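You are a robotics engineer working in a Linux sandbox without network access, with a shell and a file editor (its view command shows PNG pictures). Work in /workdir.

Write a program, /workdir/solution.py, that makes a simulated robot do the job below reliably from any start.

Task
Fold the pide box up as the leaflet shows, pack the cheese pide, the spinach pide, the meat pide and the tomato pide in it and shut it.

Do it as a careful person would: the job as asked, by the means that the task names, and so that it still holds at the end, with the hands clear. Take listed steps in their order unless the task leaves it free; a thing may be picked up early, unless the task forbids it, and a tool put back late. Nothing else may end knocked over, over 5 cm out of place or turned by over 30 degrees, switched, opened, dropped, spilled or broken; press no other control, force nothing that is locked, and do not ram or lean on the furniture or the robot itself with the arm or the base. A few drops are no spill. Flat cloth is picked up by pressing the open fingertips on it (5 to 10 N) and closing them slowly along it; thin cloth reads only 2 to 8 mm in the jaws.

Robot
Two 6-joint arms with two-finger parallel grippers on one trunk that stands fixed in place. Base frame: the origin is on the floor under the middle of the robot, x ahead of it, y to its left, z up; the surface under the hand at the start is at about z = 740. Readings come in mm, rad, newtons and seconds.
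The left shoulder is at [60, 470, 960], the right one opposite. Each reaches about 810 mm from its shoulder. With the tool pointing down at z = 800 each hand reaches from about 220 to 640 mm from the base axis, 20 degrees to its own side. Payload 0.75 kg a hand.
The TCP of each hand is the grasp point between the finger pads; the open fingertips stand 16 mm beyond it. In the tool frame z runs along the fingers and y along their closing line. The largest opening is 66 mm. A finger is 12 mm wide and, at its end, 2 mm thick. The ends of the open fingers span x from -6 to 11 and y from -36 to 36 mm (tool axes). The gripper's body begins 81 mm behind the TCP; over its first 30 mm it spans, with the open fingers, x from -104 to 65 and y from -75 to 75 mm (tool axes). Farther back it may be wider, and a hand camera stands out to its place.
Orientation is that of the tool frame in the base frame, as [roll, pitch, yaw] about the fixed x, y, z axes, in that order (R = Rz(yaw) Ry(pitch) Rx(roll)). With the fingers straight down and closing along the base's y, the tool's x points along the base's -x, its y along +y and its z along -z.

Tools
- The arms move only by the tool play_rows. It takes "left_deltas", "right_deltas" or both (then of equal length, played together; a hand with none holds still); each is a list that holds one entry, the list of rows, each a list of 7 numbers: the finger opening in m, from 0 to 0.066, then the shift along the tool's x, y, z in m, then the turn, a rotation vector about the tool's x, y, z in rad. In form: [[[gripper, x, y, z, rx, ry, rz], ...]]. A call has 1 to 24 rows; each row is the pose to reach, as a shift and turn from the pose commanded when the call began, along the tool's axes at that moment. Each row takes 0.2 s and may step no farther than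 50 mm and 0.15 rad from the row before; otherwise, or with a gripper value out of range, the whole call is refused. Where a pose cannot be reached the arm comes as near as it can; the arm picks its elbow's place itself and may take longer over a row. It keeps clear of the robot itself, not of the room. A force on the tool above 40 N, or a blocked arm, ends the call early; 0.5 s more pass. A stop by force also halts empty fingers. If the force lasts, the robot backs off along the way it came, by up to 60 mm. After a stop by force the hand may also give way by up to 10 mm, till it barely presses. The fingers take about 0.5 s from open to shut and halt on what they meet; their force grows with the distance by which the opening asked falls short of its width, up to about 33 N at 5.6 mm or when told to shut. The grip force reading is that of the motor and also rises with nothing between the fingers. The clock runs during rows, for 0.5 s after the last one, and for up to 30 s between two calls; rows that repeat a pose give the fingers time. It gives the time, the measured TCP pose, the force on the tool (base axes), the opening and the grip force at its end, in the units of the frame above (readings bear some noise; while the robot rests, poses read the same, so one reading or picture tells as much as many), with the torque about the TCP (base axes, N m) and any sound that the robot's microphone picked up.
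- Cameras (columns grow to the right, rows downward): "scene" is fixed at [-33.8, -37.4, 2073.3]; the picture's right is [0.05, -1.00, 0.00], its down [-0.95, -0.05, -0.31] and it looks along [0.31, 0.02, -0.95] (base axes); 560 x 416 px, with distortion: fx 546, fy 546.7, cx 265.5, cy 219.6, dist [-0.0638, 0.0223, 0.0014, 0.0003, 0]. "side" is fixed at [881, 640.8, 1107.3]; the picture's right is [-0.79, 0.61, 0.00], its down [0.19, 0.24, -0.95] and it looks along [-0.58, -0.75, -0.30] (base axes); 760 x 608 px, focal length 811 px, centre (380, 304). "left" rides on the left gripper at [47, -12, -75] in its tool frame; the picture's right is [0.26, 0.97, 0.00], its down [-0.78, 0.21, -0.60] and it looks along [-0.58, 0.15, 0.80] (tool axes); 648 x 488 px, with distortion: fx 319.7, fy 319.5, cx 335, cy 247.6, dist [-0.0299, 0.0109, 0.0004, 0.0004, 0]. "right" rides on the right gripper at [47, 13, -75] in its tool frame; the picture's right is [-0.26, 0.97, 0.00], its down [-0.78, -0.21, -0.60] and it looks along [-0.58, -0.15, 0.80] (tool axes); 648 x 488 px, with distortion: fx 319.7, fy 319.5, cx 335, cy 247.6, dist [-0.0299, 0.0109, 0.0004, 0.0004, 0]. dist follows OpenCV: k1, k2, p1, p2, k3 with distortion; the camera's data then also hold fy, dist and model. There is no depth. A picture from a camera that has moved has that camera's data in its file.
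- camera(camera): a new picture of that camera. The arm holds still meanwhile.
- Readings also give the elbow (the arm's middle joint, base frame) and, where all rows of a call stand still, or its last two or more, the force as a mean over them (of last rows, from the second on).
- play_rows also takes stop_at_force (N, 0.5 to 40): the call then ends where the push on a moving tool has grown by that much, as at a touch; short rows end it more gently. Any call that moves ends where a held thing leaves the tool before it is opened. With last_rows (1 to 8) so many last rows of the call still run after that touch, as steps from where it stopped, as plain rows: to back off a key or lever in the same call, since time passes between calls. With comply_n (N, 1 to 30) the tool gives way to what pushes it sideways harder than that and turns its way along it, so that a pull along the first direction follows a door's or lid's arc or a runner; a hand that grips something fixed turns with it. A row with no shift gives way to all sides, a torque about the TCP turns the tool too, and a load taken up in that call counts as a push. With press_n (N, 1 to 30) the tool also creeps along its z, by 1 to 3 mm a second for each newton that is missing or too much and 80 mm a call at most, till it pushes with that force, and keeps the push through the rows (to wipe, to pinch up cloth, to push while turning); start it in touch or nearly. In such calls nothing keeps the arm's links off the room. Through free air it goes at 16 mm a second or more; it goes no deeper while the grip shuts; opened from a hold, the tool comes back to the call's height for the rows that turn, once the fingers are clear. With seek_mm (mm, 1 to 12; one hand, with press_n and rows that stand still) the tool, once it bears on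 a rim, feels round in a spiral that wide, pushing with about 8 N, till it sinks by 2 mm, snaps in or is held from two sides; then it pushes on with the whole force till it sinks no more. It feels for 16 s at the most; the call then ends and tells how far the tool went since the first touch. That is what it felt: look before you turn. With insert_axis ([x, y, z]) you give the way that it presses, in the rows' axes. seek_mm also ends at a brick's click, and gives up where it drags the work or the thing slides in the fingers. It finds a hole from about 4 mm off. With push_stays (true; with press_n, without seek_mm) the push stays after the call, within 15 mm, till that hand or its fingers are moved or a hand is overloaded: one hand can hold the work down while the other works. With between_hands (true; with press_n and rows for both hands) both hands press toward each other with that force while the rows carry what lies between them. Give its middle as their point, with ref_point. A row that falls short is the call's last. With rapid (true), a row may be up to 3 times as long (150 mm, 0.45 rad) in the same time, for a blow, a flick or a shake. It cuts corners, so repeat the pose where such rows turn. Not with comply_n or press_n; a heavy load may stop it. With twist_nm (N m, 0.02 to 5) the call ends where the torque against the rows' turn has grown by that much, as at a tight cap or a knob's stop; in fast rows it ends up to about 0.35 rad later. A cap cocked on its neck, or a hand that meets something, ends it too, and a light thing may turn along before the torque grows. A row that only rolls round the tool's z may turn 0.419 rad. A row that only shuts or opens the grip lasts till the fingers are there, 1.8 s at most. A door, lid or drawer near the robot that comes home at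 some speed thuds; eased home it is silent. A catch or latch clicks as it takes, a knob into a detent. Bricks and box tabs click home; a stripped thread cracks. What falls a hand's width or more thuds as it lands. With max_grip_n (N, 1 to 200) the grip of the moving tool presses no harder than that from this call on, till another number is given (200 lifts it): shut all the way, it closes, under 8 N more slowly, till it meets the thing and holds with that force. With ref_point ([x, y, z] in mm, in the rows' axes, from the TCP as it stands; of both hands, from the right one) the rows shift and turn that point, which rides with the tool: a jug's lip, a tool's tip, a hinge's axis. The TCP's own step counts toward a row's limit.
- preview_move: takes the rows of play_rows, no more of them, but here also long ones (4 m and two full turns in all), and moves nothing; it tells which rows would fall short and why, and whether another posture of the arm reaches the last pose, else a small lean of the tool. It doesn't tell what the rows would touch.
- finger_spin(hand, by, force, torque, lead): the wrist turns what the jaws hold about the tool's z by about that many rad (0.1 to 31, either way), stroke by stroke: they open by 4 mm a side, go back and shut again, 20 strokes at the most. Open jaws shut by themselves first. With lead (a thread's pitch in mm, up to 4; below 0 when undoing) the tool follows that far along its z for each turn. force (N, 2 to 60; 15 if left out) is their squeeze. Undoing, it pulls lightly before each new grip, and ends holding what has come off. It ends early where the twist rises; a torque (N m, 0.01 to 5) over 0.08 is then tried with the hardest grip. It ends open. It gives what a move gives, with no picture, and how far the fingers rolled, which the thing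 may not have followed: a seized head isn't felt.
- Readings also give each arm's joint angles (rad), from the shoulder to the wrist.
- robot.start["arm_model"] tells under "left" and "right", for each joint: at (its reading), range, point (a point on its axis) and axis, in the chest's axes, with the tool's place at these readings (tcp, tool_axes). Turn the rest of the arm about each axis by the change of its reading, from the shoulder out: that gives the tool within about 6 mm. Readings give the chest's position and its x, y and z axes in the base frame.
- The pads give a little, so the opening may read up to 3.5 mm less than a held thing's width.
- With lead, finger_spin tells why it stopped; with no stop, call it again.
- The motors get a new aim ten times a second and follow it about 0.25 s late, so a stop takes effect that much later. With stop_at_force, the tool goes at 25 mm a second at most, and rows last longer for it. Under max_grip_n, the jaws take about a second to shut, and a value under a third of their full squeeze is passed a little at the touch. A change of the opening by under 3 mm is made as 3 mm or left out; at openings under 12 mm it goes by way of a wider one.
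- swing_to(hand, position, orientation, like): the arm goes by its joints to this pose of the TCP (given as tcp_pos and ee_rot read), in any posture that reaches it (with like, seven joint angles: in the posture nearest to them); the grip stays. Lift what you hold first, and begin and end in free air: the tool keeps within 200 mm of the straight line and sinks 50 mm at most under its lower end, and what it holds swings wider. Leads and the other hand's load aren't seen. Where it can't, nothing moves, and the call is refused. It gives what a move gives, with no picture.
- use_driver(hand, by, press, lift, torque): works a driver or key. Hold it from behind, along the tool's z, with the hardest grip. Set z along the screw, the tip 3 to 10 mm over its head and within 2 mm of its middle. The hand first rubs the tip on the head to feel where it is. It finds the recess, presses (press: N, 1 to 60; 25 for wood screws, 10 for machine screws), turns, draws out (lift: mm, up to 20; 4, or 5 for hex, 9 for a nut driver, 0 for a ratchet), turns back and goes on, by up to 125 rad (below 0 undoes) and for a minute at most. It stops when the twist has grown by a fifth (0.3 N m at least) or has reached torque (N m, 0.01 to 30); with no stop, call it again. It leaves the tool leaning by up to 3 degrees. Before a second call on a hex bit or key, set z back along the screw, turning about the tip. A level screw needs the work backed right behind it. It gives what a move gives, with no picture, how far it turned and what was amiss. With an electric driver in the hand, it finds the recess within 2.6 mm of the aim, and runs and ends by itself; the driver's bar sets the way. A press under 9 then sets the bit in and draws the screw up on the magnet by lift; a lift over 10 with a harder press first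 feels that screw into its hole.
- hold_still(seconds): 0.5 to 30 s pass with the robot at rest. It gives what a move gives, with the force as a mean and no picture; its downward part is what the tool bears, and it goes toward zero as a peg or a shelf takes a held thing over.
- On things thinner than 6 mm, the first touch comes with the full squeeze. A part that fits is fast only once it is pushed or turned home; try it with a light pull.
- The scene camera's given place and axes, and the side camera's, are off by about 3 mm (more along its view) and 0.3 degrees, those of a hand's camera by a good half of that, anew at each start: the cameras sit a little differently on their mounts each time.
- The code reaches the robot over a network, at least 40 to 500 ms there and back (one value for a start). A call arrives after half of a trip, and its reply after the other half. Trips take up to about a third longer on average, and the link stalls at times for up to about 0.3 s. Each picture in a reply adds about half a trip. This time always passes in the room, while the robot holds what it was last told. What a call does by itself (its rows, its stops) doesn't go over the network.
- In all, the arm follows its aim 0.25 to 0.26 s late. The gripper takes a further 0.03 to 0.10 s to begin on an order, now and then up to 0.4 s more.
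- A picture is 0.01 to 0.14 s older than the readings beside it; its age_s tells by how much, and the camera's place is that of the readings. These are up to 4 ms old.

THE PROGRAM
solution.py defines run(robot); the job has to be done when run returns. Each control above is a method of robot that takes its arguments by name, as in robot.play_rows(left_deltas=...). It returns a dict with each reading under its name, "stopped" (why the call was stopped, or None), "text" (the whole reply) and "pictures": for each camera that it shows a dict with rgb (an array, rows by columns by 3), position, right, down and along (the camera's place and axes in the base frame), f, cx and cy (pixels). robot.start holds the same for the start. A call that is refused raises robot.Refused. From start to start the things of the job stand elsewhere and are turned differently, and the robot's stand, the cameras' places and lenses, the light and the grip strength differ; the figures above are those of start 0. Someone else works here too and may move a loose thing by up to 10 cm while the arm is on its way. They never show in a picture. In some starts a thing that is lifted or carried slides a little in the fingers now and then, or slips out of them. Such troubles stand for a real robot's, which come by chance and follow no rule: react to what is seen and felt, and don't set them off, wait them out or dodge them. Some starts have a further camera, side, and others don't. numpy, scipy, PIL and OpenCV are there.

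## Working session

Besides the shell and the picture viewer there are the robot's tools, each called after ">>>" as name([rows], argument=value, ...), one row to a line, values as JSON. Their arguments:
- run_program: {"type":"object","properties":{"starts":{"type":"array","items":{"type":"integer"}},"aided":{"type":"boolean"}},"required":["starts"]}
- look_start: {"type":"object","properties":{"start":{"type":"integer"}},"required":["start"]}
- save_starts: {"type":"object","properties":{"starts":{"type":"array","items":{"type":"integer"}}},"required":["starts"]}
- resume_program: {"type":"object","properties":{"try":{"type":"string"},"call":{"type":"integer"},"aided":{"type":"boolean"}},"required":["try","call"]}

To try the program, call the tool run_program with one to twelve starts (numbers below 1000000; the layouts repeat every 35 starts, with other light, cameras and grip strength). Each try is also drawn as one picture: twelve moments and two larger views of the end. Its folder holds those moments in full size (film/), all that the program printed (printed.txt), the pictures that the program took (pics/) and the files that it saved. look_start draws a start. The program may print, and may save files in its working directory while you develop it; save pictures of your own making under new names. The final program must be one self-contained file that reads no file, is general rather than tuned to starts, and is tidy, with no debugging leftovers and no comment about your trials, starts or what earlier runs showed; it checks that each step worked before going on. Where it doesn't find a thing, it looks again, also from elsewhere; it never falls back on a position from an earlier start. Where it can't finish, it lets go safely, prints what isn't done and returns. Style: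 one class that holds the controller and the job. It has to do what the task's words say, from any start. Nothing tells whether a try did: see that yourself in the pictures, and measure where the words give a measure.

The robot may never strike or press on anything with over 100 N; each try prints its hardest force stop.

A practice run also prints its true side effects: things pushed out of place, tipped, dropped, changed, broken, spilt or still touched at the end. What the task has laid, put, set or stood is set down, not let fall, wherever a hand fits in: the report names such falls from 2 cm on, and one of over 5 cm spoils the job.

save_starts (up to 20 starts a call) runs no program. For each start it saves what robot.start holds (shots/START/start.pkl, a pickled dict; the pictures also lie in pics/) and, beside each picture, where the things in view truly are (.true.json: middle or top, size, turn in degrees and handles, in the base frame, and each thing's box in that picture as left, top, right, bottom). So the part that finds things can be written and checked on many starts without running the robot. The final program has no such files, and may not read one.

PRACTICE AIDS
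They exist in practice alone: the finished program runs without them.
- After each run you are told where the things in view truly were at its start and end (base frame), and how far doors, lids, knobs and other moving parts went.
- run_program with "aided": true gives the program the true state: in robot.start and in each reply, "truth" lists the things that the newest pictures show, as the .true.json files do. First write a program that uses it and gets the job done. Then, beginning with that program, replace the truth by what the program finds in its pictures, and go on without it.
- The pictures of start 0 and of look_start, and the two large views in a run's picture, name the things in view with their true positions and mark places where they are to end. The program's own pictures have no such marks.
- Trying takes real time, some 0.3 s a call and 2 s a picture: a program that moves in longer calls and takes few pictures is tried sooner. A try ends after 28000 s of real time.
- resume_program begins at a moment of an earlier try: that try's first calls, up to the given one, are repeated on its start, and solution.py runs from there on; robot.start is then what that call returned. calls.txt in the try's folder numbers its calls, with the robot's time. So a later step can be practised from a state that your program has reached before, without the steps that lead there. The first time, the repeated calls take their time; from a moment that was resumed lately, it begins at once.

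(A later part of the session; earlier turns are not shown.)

View /tmp/v.png

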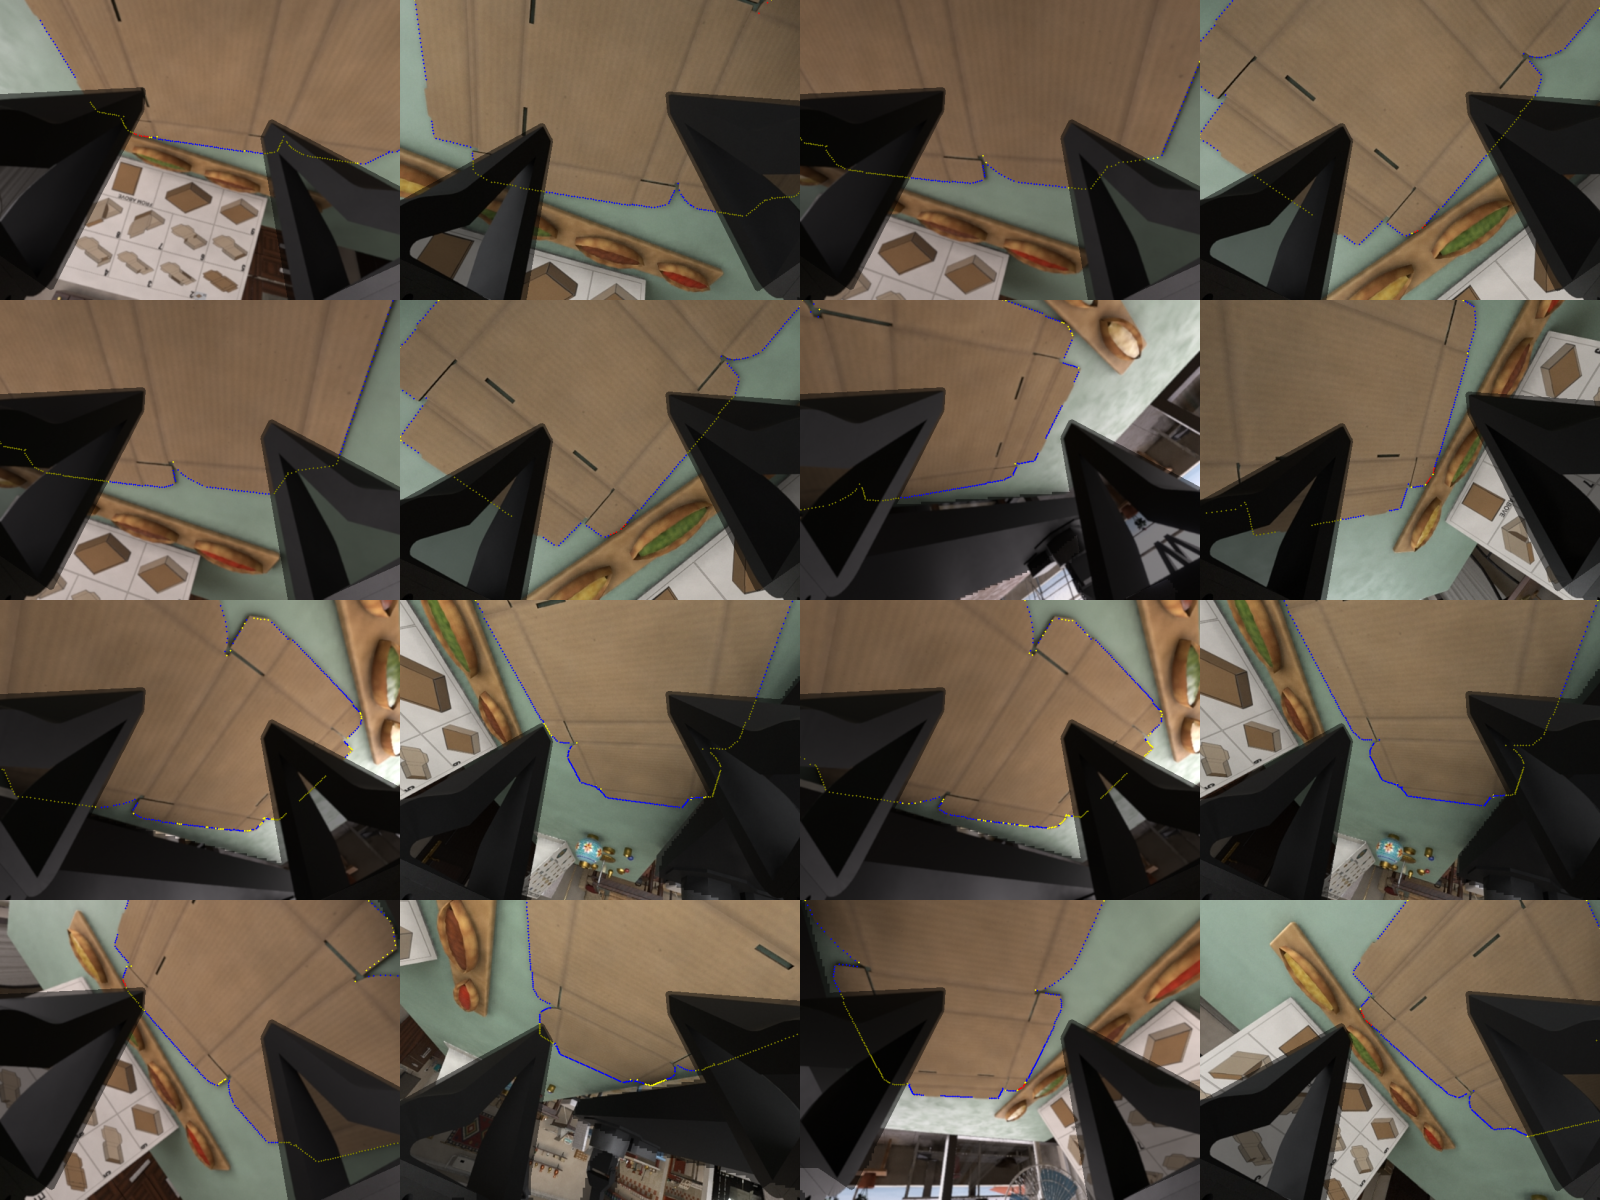

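```bash
cd /workdir; ls; ls dev dev2; wc -l dev/*.py dev2/*.py; cat dev2/geo.py
```

```text
dev
dev2
pics
runs
shots
solution.py
start0
dev:
__pycache__
core.py
core0.py
dry.py
exp.py
finger.pkl
fingerfit.py
flat.py
jl.py
kin.py
last.sh
mont.py
util.py

dev2:
eyes.py
geo.py
t1.py
t2.py
  144 dev/core.py
   57 dev/core0.py
   27 dev/dry.py
  244 dev/exp.py
   61 dev/fingerfit.py
   51 dev/flat.py
   10 dev/jl.py
   28 dev/kin.py
   11 dev/mont.py
   48 dev/util.py
  229 dev2/eyes.py
  249 dev2/geo.py
   20 dev2/t1.py
   15 dev2/t2.py
 1194 total
import cv2
import numpy as np
from scipy.ndimage import map_coordinates
from scipy.spatial.transform import Rotation

HANDS = ('left', 'right')
NEAR, FAR = -1, 1
TABLE = 740.0
CARD = 2.9
UP = np.array([0.0, 0.0, 1.0])
DOWN = np.diag([-1.0, 1.0, -1.0])


def vec(*values):
    return np.array(values, float)


def unit(v):
    return v / np.linalg.norm(v, axis=-1, keepdims=True)


def turn(vector):
    return cv2.Rodrigues(np.asarray(vector, float))[0]


def rotvec(matrix):
    return Rotation.from_matrix(matrix).as_rotvec()


def about(axis, degrees):
    return turn(np.eye(3)['xyz'.index(axis)] * np.radians(degrees))


def cos_sin(degrees):
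    return np.cos(np.radians(degrees)), np.sin(np.radians(degrees))


def steps(first, last, size):
    return np.linspace(first, last, int(np.ceil(abs(last - first) / size)) + 1)[1:]


def aligned(closing, back):
    """Tool axes that close along one direction, with the wrist as nearly as may be in another."""
    y = unit(np.array(closing, float))
    z = -unit(back - (back @ y) * y)
    return np.c_[np.cross(y, z), y, z]


# The arms

SHOULDER = {'left': vec(60, 470, 960), 'right': vec(60, -470, 960)}
JOINT_SIGN = {'left': vec(-1, 1, 1, -1, 1, -1), 'right': vec(1, 1, 1, 1, 1, 1)}
UPPER_ARM, FOREARM, WRIST = vec(59.55, 0, 300), 300.0, 199.7
STIFFNESS = vec(170, 280, 330, 60, 150, 15)
FRICTION = vec(0.15, 0.7, 1.2, 0.18, 0.35, 0.02)
TIP = vec(4.5, 0, 15.5)
FINGER_EDGE = np.array([(-14.12, 3.27, -25), (-0.65, -0.23, 14.83), (9.51, -0.08, 14.83), (15.45, 12.98, -15)])
STAND = np.array([(-300, -620, 766), (181, 620, 841)])


def gripper_balls(opening):
    """Balls that cover the gripper, in its own axes."""
    balls = [(vec(-80, 0, -118), 36), (vec(55, 0, -85), 16), (vec(30, 0, -92), 12)]
    for k in (-1, 1):
        balls += [(vec(3.5 - depth / 9, k * (opening / 2 + 1 + depth / 5), 13 - depth), 6 + depth * 0.37)
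                  for depth in range(0, 70, 10)]
        balls += [(vec(-8, k * y, -88), 28) for y in (10, max(30, opening / 2 + 20))]
    return balls


def links(hand, q):
    """Tool position and axes, and each joint's axis and place."""
    waist = turn([0, 0, q[0]])
    upper = waist @ turn([0, q[1], 0])
    fore = upper @ turn([0, q[2], 0])
    rolled = fore @ turn([0, 0, q[3]])
    tool = rolled @ turn([0, q[4], 0]) @ turn([0, 0, q[5]])
    shoulder = SHOULDER[hand]
    elbow = shoulder + upper @ UPPER_ARM
    wrist = elbow + fore[:, 2] * FOREARM
    axes = np.array([UP, waist[:, 1], waist[:, 1], fore[:, 2], rolled[:, 1], tool[:, 2]])
    return wrist + tool[:, 2] * WRIST, tool, axes, np.array([shoulder, shoulder, elbow, wrist, wrist, wrist])


def forward(hand, q):
    return links(hand, q)[:2]


def inverse(hand, position, tool):
    """Joint angles for a tool pose; the elbow is straightened where the pose is out of reach."""
    wrist = position - tool[:, 2] * WRIST - SHOULDER[hand]
    upper, crook = np.linalg.norm(UPPER_ARM), np.arctan2(UPPER_ARM[0], UPPER_ARM[2])
    bend = np.arccos(np.clip((wrist @ wrist - upper ** 2 - FOREARM ** 2) / (2 * upper * FOREARM), -1, 1))
    waist = np.arctan2(wrist[1], wrist[0])
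    lift = (np.arctan2(np.hypot(*wrist[:2]), wrist[2]) - crook
            - np.arctan2(FOREARM * np.sin(bend), upper + FOREARM * np.cos(bend)))
    rest = (turn([0, 0, waist]) @ turn([0, lift + bend + crook, 0])).T @ tool
    return vec(waist, lift, bend + crook, np.arctan2(rest[1, 2], rest[0, 2]),
               np.arccos(np.clip(rest[2, 2], -1, 1)), np.arctan2(rest[2, 1], -rest[2, 0]))


def jacobian(hand, q):
    position, _, axes, places = links(hand, q)
    return np.vstack([np.cross(axes, position - places).T / 1000, axes.T])


def slack(hand, q):
    """How far each joint sags, and how far it trails its command through friction."""
    _, tool, axes, (shoulder, _, elbow, wrist, *_) = links(hand, q)
    weights = ((0.2 * shoulder + 0.8 * elbow, 7.85), ((elbow + wrist) / 2, 8.83), (wrist + tool[:, 2] * 80, 8.83))
    torque = sum(np.cross(place - shoulder, -weight * UP) @ axes[1] for place, weight in weights) / 1000
    return vec(0, 2.17 * torque - 9, 0.5, 0, 1, 0) / 1000, vec(2.8, 6.9 + 1.71 * abs(torque), 7.8, 2.5, 4.7, 2.5) / 1000


# The blank. Its frame: origin under the middle of the base, X away from the robot, Y toward the lid.

def named(side, part):
    return ('near ' if side == NEAR else 'far ') + part


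def cut_blank():
    """Each panel's parent, a point on its crease, the crease's axis, and its outline when flat."""
    def whole(*half):
        return list(half) + [(-x, y) for x, y in reversed(half)]

    panels = {
        'base': (None, (0, 0), (0, 0), whole((111.5, -86.5), (111.5, 86.7))),
        'front wall': ('base', (0, -86.5), (-1, 0), whole((113.6, -134.4), (113.6, -86.5))),
        'wall top': ('front wall', (0, -134.4), (-1, 0), whole((110, -141.2), (110, -134.4))),
        'inner wall': ('wall top', (0, -141.2), (-1, 0), whole((106, -187), (109.3, -141.2))),
        'back wall': ('base', (0, 86.7), (1, 0), whole((110.3, 86.7), (110.3, 134.7))),
        'lid': ('back wall', (0, 134.7), (1, 0), whole((107, 134.7), (108.5, 297.7))),
        'flap': ('lid', (0, 297.7), (1, 0), whole((103.7, 297.7), (92.3, 337.5))),
    }
    for side in (NEAR, FAR):
        wall = named(side, 'side')
        for part, parent, point, axis, outline in (
                ('side', 'base', (111.5, 0), (0, -side), [(111.5, -83.1), (159.6, -83.1), (159.6, 83.1), (111.5, 83.1)]),
                ('front ear', wall, (0, -83.1), (-1, 0),
                 [(115, -142.6), (146.3, -142.6), (157.7, -121.7), (157.7, -83.1), (115, -83.1)]),
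                ('back ear', wall, (0, 83.3), (1, 0),
                 [(113.3, 83.3), (157.3, 83.3), (157.3, 116.7), (147, 137.3), (113.3, 137.3)]),
                ('wing', 'lid', (107, 0), (0, -side),
                 [(107, 140.7), (115, 142.7), (123.3, 148.3), (132.3, 158.3), (139.7, 170), (146, 184.3),
                  (146.3, 276.3), (107, 290.7)])):
            panels[named(side, part)] = (parent, (side * point[0], point[1]), axis,
                                         [(side * x, y) for x, y in outline[::side]])
    return {name: (parent, vec(*point, CARD / 2), vec(*axis, 0), np.array(outline, float))
            for name, (parent, point, axis, outline) in panels.items()}


PANELS = cut_blank()
CREASES = list(PANELS)[1:]


def placed(panel, folds):
    """Shift and turn that take a panel from the flat blank to where these fold angles put it."""
    parent, point, axis, _ = PANELS[panel]
    if parent is None:
        return np.zeros(3), np.eye(3)
    shift, axes = placed(parent, folds)
    fold = turn(np.radians(folds.get(panel, 0)) * axis)
    return shift + axes @ (point - fold @ point), axes @ fold


def spot(panel, folds, x, y, above=0.0):
    """Where a point of a panel's middle plane is, or a point above its inner face."""
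    shift, axes = placed(panel, folds)
    return shift + axes @ vec(x, y, CARD / 2 + above)


def along_outline(outline, spacing, margin):
    """Points along the sides of a chain of corners, and the direction of the side at each."""
    points, directions = [], []
    for a, b in zip(outline, outline[1:]):
        length = np.linalg.norm(b - a)
        for distance in np.arange(margin, length - margin, spacing):
            points.append(a + (b - a) * distance / length)
            directions.append((b - a) / length)
    return np.array(points), np.array(directions)


def rim_samples():
    """Points round every panel: panel number, place on the flat blank and outward direction."""
    found = []
    for number, (name, (_, _, _, outline)) in enumerate(PANELS.items()):
        points, directions = along_outline(np.vstack([outline, outline[:1]]), 4, 2.5)
        for (x, y), (dx, dy) in zip(points, directions):
            on_tab = name == 'inner wall' and dx > 0.9 and 40 < abs(x) < 83
            if not on_tab:
                found.append((number, x, y, CARD / 2, dy, -dx, 0))
    found = np.array(found)
    return found[:, 0].astype(int), found[:, 1:4], found[:, 4:]


RIM_PANEL, RIM_POINT, RIM_OUTWARD = rim_samples()


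# The cameras. A view is a camera's axes (right, down, along) and its place.

def project(picture, view, points):
    local = (points - view[1]) @ view[0]
    x, y = (local[..., i] / np.maximum(local[..., 2], 1) for i in (0, 1))
    k1, k2, p1, p2, _ = picture.get('dist', np.zeros(5))
    r2 = np.minimum(x * x + y * y, 4)
    scale = 1 + k1 * r2 + k2 * r2 * r2
    x, y = x * scale + 2 * p1 * x * y + p2 * (r2 + 2 * x * x), y * scale + p1 * (r2 + 2 * y * y) + 2 * p2 * x * y
    return np.stack([picture['f'] * x + picture['cx'], picture.get('fy', picture['f']) * y + picture['cy']], -1)


def rays(picture, view, pixels):
    lens = np.array([[picture['f'], 0, picture['cx']], [0, picture.get('fy', picture['f']), picture['cy']], [0, 0, 1]])
    flat = cv2.undistortPoints(np.reshape(pixels, (-1, 1, 2)).astype(float), lens,
                               vec(*picture.get('dist', np.zeros(5)))).reshape(-1, 2)
    return np.c_[flat, np.ones(len(flat))] @ view[0].T


def at_height(picture, view, pixels, z):
    direction = rays(picture, view, pixels)
    return view[1] + direction * ((z - view[1][2]) / np.minimum(direction[:, 2], -1e-3))[:, None]


def told_view(picture):
    left, _, right = np.linalg.svd(np.array([picture['right'], picture['down'], picture['along']], float).T)
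    return left @ right, vec(*picture['position'])


def sample(image, pixels, outside=0.0):
    return map_coordinates(image, [pixels[..., 1], pixels[..., 0]], order=1, cval=outside)


def peak_of(response, offsets):
    """For each row of responses, the offset of its strongest peak, and that peak's height."""
    top, best = response.max(1), response.argmax(1)
    near = np.abs(np.arange(response.shape[1]) - best[:, None]) < 5
    weight = np.clip(response - 0.6 * top[:, None], 0, None) * near
    return weight @ offsets / (weight.sum(1) + 1e-9), top


# What is estimated: errors of the joint readings (lasting, and of the present posture), of the cameras' mounts,
# the blank's place and turn, and its fold angles.

OFFSET = {'left': slice(0, 6), 'right': slice(6, 12)}
DRIFT = {'left': slice(12, 18), 'right': slice(18, 24)}
MOUNT = {'left': slice(24, 30), 'right': slice(30, 36), 'scene': slice(36, 42)}
BOX = slice(42, 45)
FOLD = {name: 45 + i for i, name in enumerate(CREASES)}
STATES = 45 + len(CREASES)
DRIFT_SIZE = vec(1, 2, 2, 2, 3, 2) / 1000
```

```bash
cd /workdir; cat dev2/eyes.py; cat dev2/t2.py
```

```text
from geo import *


class Eyes:
    def start_estimate(self):
        self.state, spread = np.zeros(STATES), np.full(STATES, 0.15)
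        self.mount, self.seen_from = {}, {}
        for hand in HANDS:
            spread[OFFSET[hand]] = vec(30, 20, 30, 50, 60, 60) / 1000
            spread[DRIFT[hand]] = DRIFT_SIZE
            spread[MOUNT[hand]] = vec(1.7, 1.7, 1.7, 0.003, 0.003, 0.003)
            position, tool = self.read_pose(hand)
            axes, place = told_view(self.reply['pictures'][hand])
            self.mount[hand] = tool.T @ axes, tool.T @ (place - position)
            self.seen_from[hand] = self.joints(hand)
        spread[MOUNT['scene']] = vec(4, 4, 6, 0.006, 0.006, 0.006)
        self.mount['scene'] = told_view(self.reply['pictures']['scene'])
        self.state[BOX] = 330, -30, 0
        self.doubt = np.diag(spread ** 2)

    def forget(self, part, spread, value=None):
        self.doubt[part, :] = self.doubt[:, part] = 0
        index = np.atleast_1d(np.arange(STATES)[part])
        self.doubt[index, index] = np.square(spread)
        if value is not None:
            self.state[part] = value

    def expect(self, crease, angle, spread=5):
        self.forget(FOLD[crease], spread, angle)

    def folds(self, state=None):
        state = self.state if state is None else state
        return {name: state[i] for name, i in FOLD.items()}

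    def box_frame(self, state=None):
        x, y, yaw = (self.state if state is None else state)[BOX]
        return vec(x, y, TABLE), about('z', yaw)

    def error(self, hand, state=None):
        state = self.state if state is None else state
        return state[OFFSET[hand]] + state[DRIFT[hand]]

    def on_mount(self, camera, state):
        axes, place = self.mount[camera]
        error = state[MOUNT[camera]]
        return turn(error[3:]) @ axes, place + error[:3]

    def view(self, picture, state=None):
        state, camera = self.state if state is None else state, picture['camera']
        axes, place = self.on_mount(camera, state)
        if camera == 'scene':
            return axes, place
        position, tool = forward(camera, picture['joints'] + self.error(camera, state))
        return tool @ axes, position + tool @ place

    def prepare(self, camera, picture):
        """Adds to a picture what the estimates need: the arm's joints and how far each pixel is card-coloured."""
        picture = dict(picture, camera=camera)
        if camera in HANDS:
            q = picture['joints'] = self.joints(camera)
            keep = np.exp(-np.abs(q - self.seen_from[camera]).max() / 0.5)
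            self.seen_from[camera], part = q, DRIFT[camera]
            self.state[part] *= keep
            self.doubt[part, :] *= keep
            self.doubt[:, part] *= keep
            self.doubt[part, part] += np.diag(DRIFT_SIZE ** 2) * (1.02 - keep ** 2)
        rgb = cv2.GaussianBlur(picture['rgb'].astype(np.float32), (0, 0), 0.8) + 4
        picture['warmth'] = np.log(rgb[..., 0] / rgb[..., 1])
        picture['light'] = rgb.mean(2) * self.open_view(picture)
        return picture

    def open_view(self, picture):
        """Which pixels the robot's own stand, arms and fingers leave free."""
        camera, view, (height, width) = picture['camera'], self.view(picture), picture['rgb'].shape[:2]
        pixels = np.stack(np.meshgrid(np.arange(1.5, width, 4), np.arange(1.5, height, 4)), -1)
        way = unit(rays(picture, view, pixels))
        walls = (STAND[:, None] - view[1]) / way
        hidden = np.maximum(walls.min(0).max(1), 0) < walls.max(0).min(1)
        for hand in set(HANDS) - {camera}:
            position, tool, _, (shoulder, _, elbow, wrist, *_) = links(hand, self.joints(hand) + self.error(hand))
            balls = [(a + (b - a) * t, radius) for t in np.linspace(0, 1, 9)
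                     for a, b, radius in ((shoulder, elbow, 45), (elbow, wrist, 42), (wrist, position - 70 * tool[:, 2], 42))]
            balls += [(position + tool @ point, radius) for point, radius in gripper_balls(self.opening(hand))]
            for centre, radius in balls:
                ahead = way @ (centre - view[1])
                hidden |= (ahead > 0) & (np.sum((centre - view[1]) ** 2) - ahead ** 2 < (radius + 4) ** 2)
        free = np.uint8(~hidden.reshape(pixels.shape[:2])).repeat(4, 0).repeat(4, 1)[:height, :width].copy()
        if camera in HANDS:
            finger = np.vstack([FINGER_EDGE, [(-27, 6, -55), (21, 26, -42), (16, 4, -45), (5, 40, -45)]])
            for k in (-1, 1):
                corners = project(picture, self.on_mount(camera, self.state), (finger + [0, self.opening(camera) / 2, 0]) * [1, k, 1])
                hull = cv2.convexHull(np.int32(corners))
                cv2.polylines(cv2.fillConvexPoly(free, hull, 0), [hull], True, 0, 7)
        return free

    def refine(self, state, predict, measured, noise, softness):
        """The state that best fits the measurements and what was known before, its covariance, and the misfits."""
        size = np.sqrt(np.diag(self.doubt))
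        misfit = measured - predict(state)
        slope = np.zeros((len(misfit), STATES))
        for i in predict.parts:
            nudge = np.eye(STATES)[i] * (1e-4 if size[i] < 0.1 else 1e-2)
            slope[:, i] = (predict(state + nudge) + misfit - measured) / nudge[i]
        best, left = state, misfit
        for _ in range(4):
            weight = min(1, 40 / max(len(misfit), 1)) / (noise ** 2 + (softness / 3) ** 2 + left ** 2 / 2)
            doubt = np.linalg.solve(np.eye(STATES) + self.doubt @ (slope.T * weight) @ slope, self.doubt)
            best = self.state + doubt @ (slope.T * weight) @ (misfit + slope @ (state - self.state))
            left = misfit - slope @ (best - state)
        return best, (doubt + doubt.T) / 2, left

    def sight_fingers(self, pictures):
        """Finds how a hand's camera sits on its mount from the outline of the open fingers."""
        hand, lens = pictures[0]['camera'], pictures[0]
        points, directions = along_outline(FINGER_EDGE, 2, 2)
        points = np.vstack([(points + [0, 33, 0]) * [1, k, 1] for k in (-1, 1)])
        directions = np.vstack([directions * [1, k, 1] for k in (-1, 1)])
        layers = [np.log(cv2.GaussianBlur(p['rgb'][..., i].astype(np.float32), (0, 0), 0.8) + 10)
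                  for p in pictures for i in range(3)]
        state = self.state
        for span in (16, 10, 6, 3, 2):
            pixels = project(lens, self.on_mount(hand, state), points)
            normal = unit(project(lens, self.on_mount(hand, state), points + directions / 10) - pixels) @ [[0, -1], [1, 0]]
            offsets = np.arange(-span - 1, span + 1.1, 0.5)
            cuts = np.array([sample(layer, pixels[:, None] + offsets[:, None] * normal[:, None]) for layer in layers])
            shift, _ = peak_of(np.abs(cuts[..., 4:] - cuts[..., :-4]).mean(0), offsets[2:-2])

            def predict(trial):
                return (project(lens, self.on_mount(hand, trial), points) * normal).sum(1)
            predict.parts = range(STATES)[MOUNT[hand]]
            state, doubt, misfit = self.refine(state, predict, (pixels * normal).sum(1) + shift, 0.3, span - 2)
        self.state, self.doubt = state, doubt
        return np.median(np.abs(misfit))

    def panel_frames(self, state):
        origin, axes = self.box_frame(state)
        folds = self.folds(state)
        frames = [placed(name, folds) for name in PANELS]
        return np.array([origin + axes @ shift for shift, _ in frames]), np.array([axes @ fold for _, fold in frames])

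    def skyline(self, picture, state):
        """The blank's edges that should show against the table: panel, point, pixel and outward direction."""
        view = self.view(picture, state)
        shifts, turns = self.panel_frames(state)
        axes = turns[RIM_PANEL]
        points = shifts[RIM_PANEL] + np.einsum('nij,nj->ni', axes, RIM_POINT)
        outward = np.einsum('nij,nj->ni', axes, RIM_OUTWARD)
        pixels = project(picture, view, points)
        normal = unit(project(picture, view, points + np.cross(axes[..., 2], outward)) - pixels + 1e-9) @ [[0, -1], [1, 0]]
        normal *= np.where(((project(picture, view, points + outward) - pixels) * normal).sum(1) < 0, -1, 1)[:, None]
        face = np.sign(((project(picture, view, points + axes[..., 2]) - pixels) * normal).sum(1)) * CARD / 2
        points = points + axes[..., 2] * face[:, None]
        pixels = project(picture, view, points)
        depth = (points - view[1]) @ view[0][:, 2]
        clear = (depth > 40) & (np.abs(pixels - 300).max(1) < 600)
        for distance in (3, 7):
            direction = rays(picture, view, pixels + distance * normal)
            for shift, fold, (_, _, _, outline) in zip(shifts, turns, PANELS.values()):
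                start, way = (view[1] - shift) @ fold, direction @ fold
                reach = (CARD / 2 - start[2]) / (way[:, 2] + 1e-9)
                hit = (start + way * reach[:, None])[:, None, :2] - outline
                sides = unit(np.roll(outline, -1, 0) - outline)
                clear &= (reach < 0) | ((hit[..., 1] * sides[:, 0] - hit[..., 0] * sides[:, 1]).min(1) < -0.8)
        return (RIM_PANEL[clear], (RIM_POINT + face[:, None] * UP)[clear], pixels[clear], normal[clear], depth[clear])

    def cardness(self, picture):
        """1 where a pixel has the colour of card, -1 where it has that of the table."""
        if 'cardness' not in picture:
            grid = np.stack(np.meshgrid(np.arange(190, 520, 6), np.arange(-400, 400, 6), TABLE), -1).reshape(-1, 3)
            pixels = project(picture, self.view(picture), grid)
            warmth, light = sample(picture['warmth'], pixels, np.nan), sample(picture['light'], pixels)
            lit = light > 0.45 * np.percentile(light[light > 0], 90) if light.any() else light > 0
            table = np.percentile(warmth[lit], 6) if lit.any() else -0.2
            picture['cardness'] = (np.clip((picture['warmth'] - table - 0.21) / 0.13, -1, 1)
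                                   * (picture['light'] > 0.25 * np.median(light[lit]) if lit.any() else 0.0))
        return picture['cardness']

    def sweep(self, picture, reach, spin):
        """The state with the blank shifted and turned to where its outline fits a picture best."""
        view, cardness = self.view(picture), self.cardness(picture).astype(np.float32)
        _, _, pixels, normal, depth = self.skyline(picture, self.state)
        if len(pixels) < 10:
            return self.state
        cell = 3 if reach > 40 else 2
        origin, half = self.box_frame()[0], int((420 + reach) / cell)
        rim = at_height(picture, view, pixels, TABLE + 1)
        outward = unit(at_height(picture, view, pixels + normal, TABLE + 1) - rim)
        span = np.arange(-half, half + 1) * cell
        ground = np.stack(np.meshgrid(span, span, 1), -1)[:, :, 0] + origin
        ground = sample(cardness, project(picture, view, ground))
        card, table = (cv2.GaussianBlur(np.clip(k * ground, 0, 1), (0, 0), 1) for k in (1, -1))
        shifts = np.stack(np.meshgrid(*[np.arange(-int(reach / cell), int(reach / cell) + 1)] * 2), -1).reshape(-1, 2)
        best = (-np.inf, None)
        for angle in np.r_[0, steps(0, spin, 1.5), steps(0, -spin, 1.5)]:
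            cells = [np.clip(np.rint((rim - origin + k * outward) @ about('z', angle).T / cell)[::2, :2].astype(int)
                             + half + shifts[:, None], 0, 2 * half) @ [1, 2 * half + 1] for k in (-3 * cell, 3 * cell)]
            score = (card.take(cells[0]) * table.take(cells[1]) - 0.5 * table.take(cells[0])).sum(1)
            score -= 0.002 * (np.linalg.norm(shifts, axis=1) * cell + 3 * abs(angle))
            best = max(best, (score.max(), (*shifts[score.argmax()] * cell, angle)), key=lambda found: found[0])
        state = self.state.copy()
        state[BOX] += best[1]
        return state

    def fit(self, picture, state, span):
        """Fits the blank's outline to a picture. Gives state, covariance, and per panel the edges found and missed."""
        camera, cardness = picture['camera'], self.cardness(picture)
        for span in [s for s in (32, 22, 15, 10, 7) if s <= span] + [5, 3]:
            panel, point, pixels, normal, depth = self.skyline(picture, state)
            offsets = np.arange(-span - 3, span + 3.1, 0.5)
            cuts = pixels[:, None] + offsets[:, None] * normal[:, None]
            warmth, kind = sample(picture['warmth'], cuts, np.nan), sample(cardness, cuts)
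            border = (kind[:, :-12] > 0.4) & (kind[:, 12:] < -0.4)
            shift, height = peak_of(np.where(border, np.nan_to_num(warmth[:, 4:-8] - warmth[:, 8:-4]), 0), offsets[6:-6])
            seen = height > 0.05

            def predict(trial):
                shifts, turns = self.panel_frames(trial)
                points = shifts[panel[seen]] + np.einsum('nij,nj->ni', turns[panel[seen]], point[seen])
                return (project(picture, self.view(picture, trial), points) * normal[seen]).sum(1)
            parts = [MOUNT[camera], BOX] + ([OFFSET[camera], DRIFT[camera]] if camera in HANDS else [])
            predict.parts = [i for part in parts for i in range(STATES)[part]] + list(FOLD.values())
            noise = np.hypot(0.5, 0.3 * picture['f'] / depth[seen])
            state, doubt, misfit = self.refine(state, predict, ((pixels * normal).sum(1) + shift)[seen], noise, span - 3)
        found = np.zeros(len(panel), bool)
        found[seen] = np.abs(misfit) < 2.5 * noise
        missed = ~found & (sample(cardness, pixels - 4 * normal) < -0.6)
        missed |= ~found & (sample(cardness, pixels + 4 * normal) > 0.6) & (sample(cardness, pixels - 4 * normal) > 0.6)
        self.debug = pixels, found, missed, misfit
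        return state, doubt, np.bincount(panel[found], minlength=len(PANELS)), np.bincount(panel[missed], minlength=len(PANELS))
from t1 import *
for S in (16,17,25):
    a=T(S); p=a.prepare('scene',a.reply['pictures']['scene']); a.forget(BOX,(100,100,30),(330,-30,8)); a.state,a.doubt,f,m=a.fit(p,a.sweep(p,170,32),7); c,y=util.boxpose(util.truth(S))
    log,pics=pickle.load(open(f'/workdir/runs/006_start{S}/log.pkl','rb')); pics=[p for p in pics if p['name'] in HANDS]; ims=[]
    for h in HANDS: a.sight_fingers([a.prepare(h,a.reply['pictures'][h])]+[dict(p,camera=h) for p in pics if p['name']==h][:3])
    order=[p for pr in zip(pics[:21],pics[21:]) for p in pr]
    for i,p in enumerate(order):
        h=p['name']; a.q=p['q']; a.gap=p['gap']; t=time.time(); p=a.prepare(h,p)
        def rel(): P,R=forward(h,a.q[h]+a.error(h)); o,B=a.box_frame(); return B.T@(P+R@TIP-o),B.T@R
        p0,R0=rel(); st=a.sweep(p,90,15) if i<6 else a.state
        a.state,a.doubt,f,m=a.fit(p,st,15); p1,R1=rel()
        print(S,h[0],'z %3.0f'%p1[2],'d',p1-p0,np.degrees(rotvec(R1@R0.T)),'n',f.sum(),m.sum(),'rms %.2f'%np.median(abs(a.debug[3])),'box',a.state[BOX]-[*c,y],'off',np.rint(a.state[OFFSET[h]]*1000),'dr',a.state[DRIFT[h]]*1000,'t %.1f'%(time.time()-t))
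        if i<16: im=draw(a,p); im[p['light']==0]//=2; ims.append(cv2.resize(im,(400,300),interpolation=cv2.INTER_AREA))
    print('mount',a.state[MOUNT['left']]*[1,1,1,1e3,1e3,1e3],a.state[MOUNT['right']]*[1,1,1,1e3,1e3,1e3])
util.save('/tmp/v.png',np.vstack([np.hstack(ims[i:i+4]) for i in range(0,16,4)]))
```

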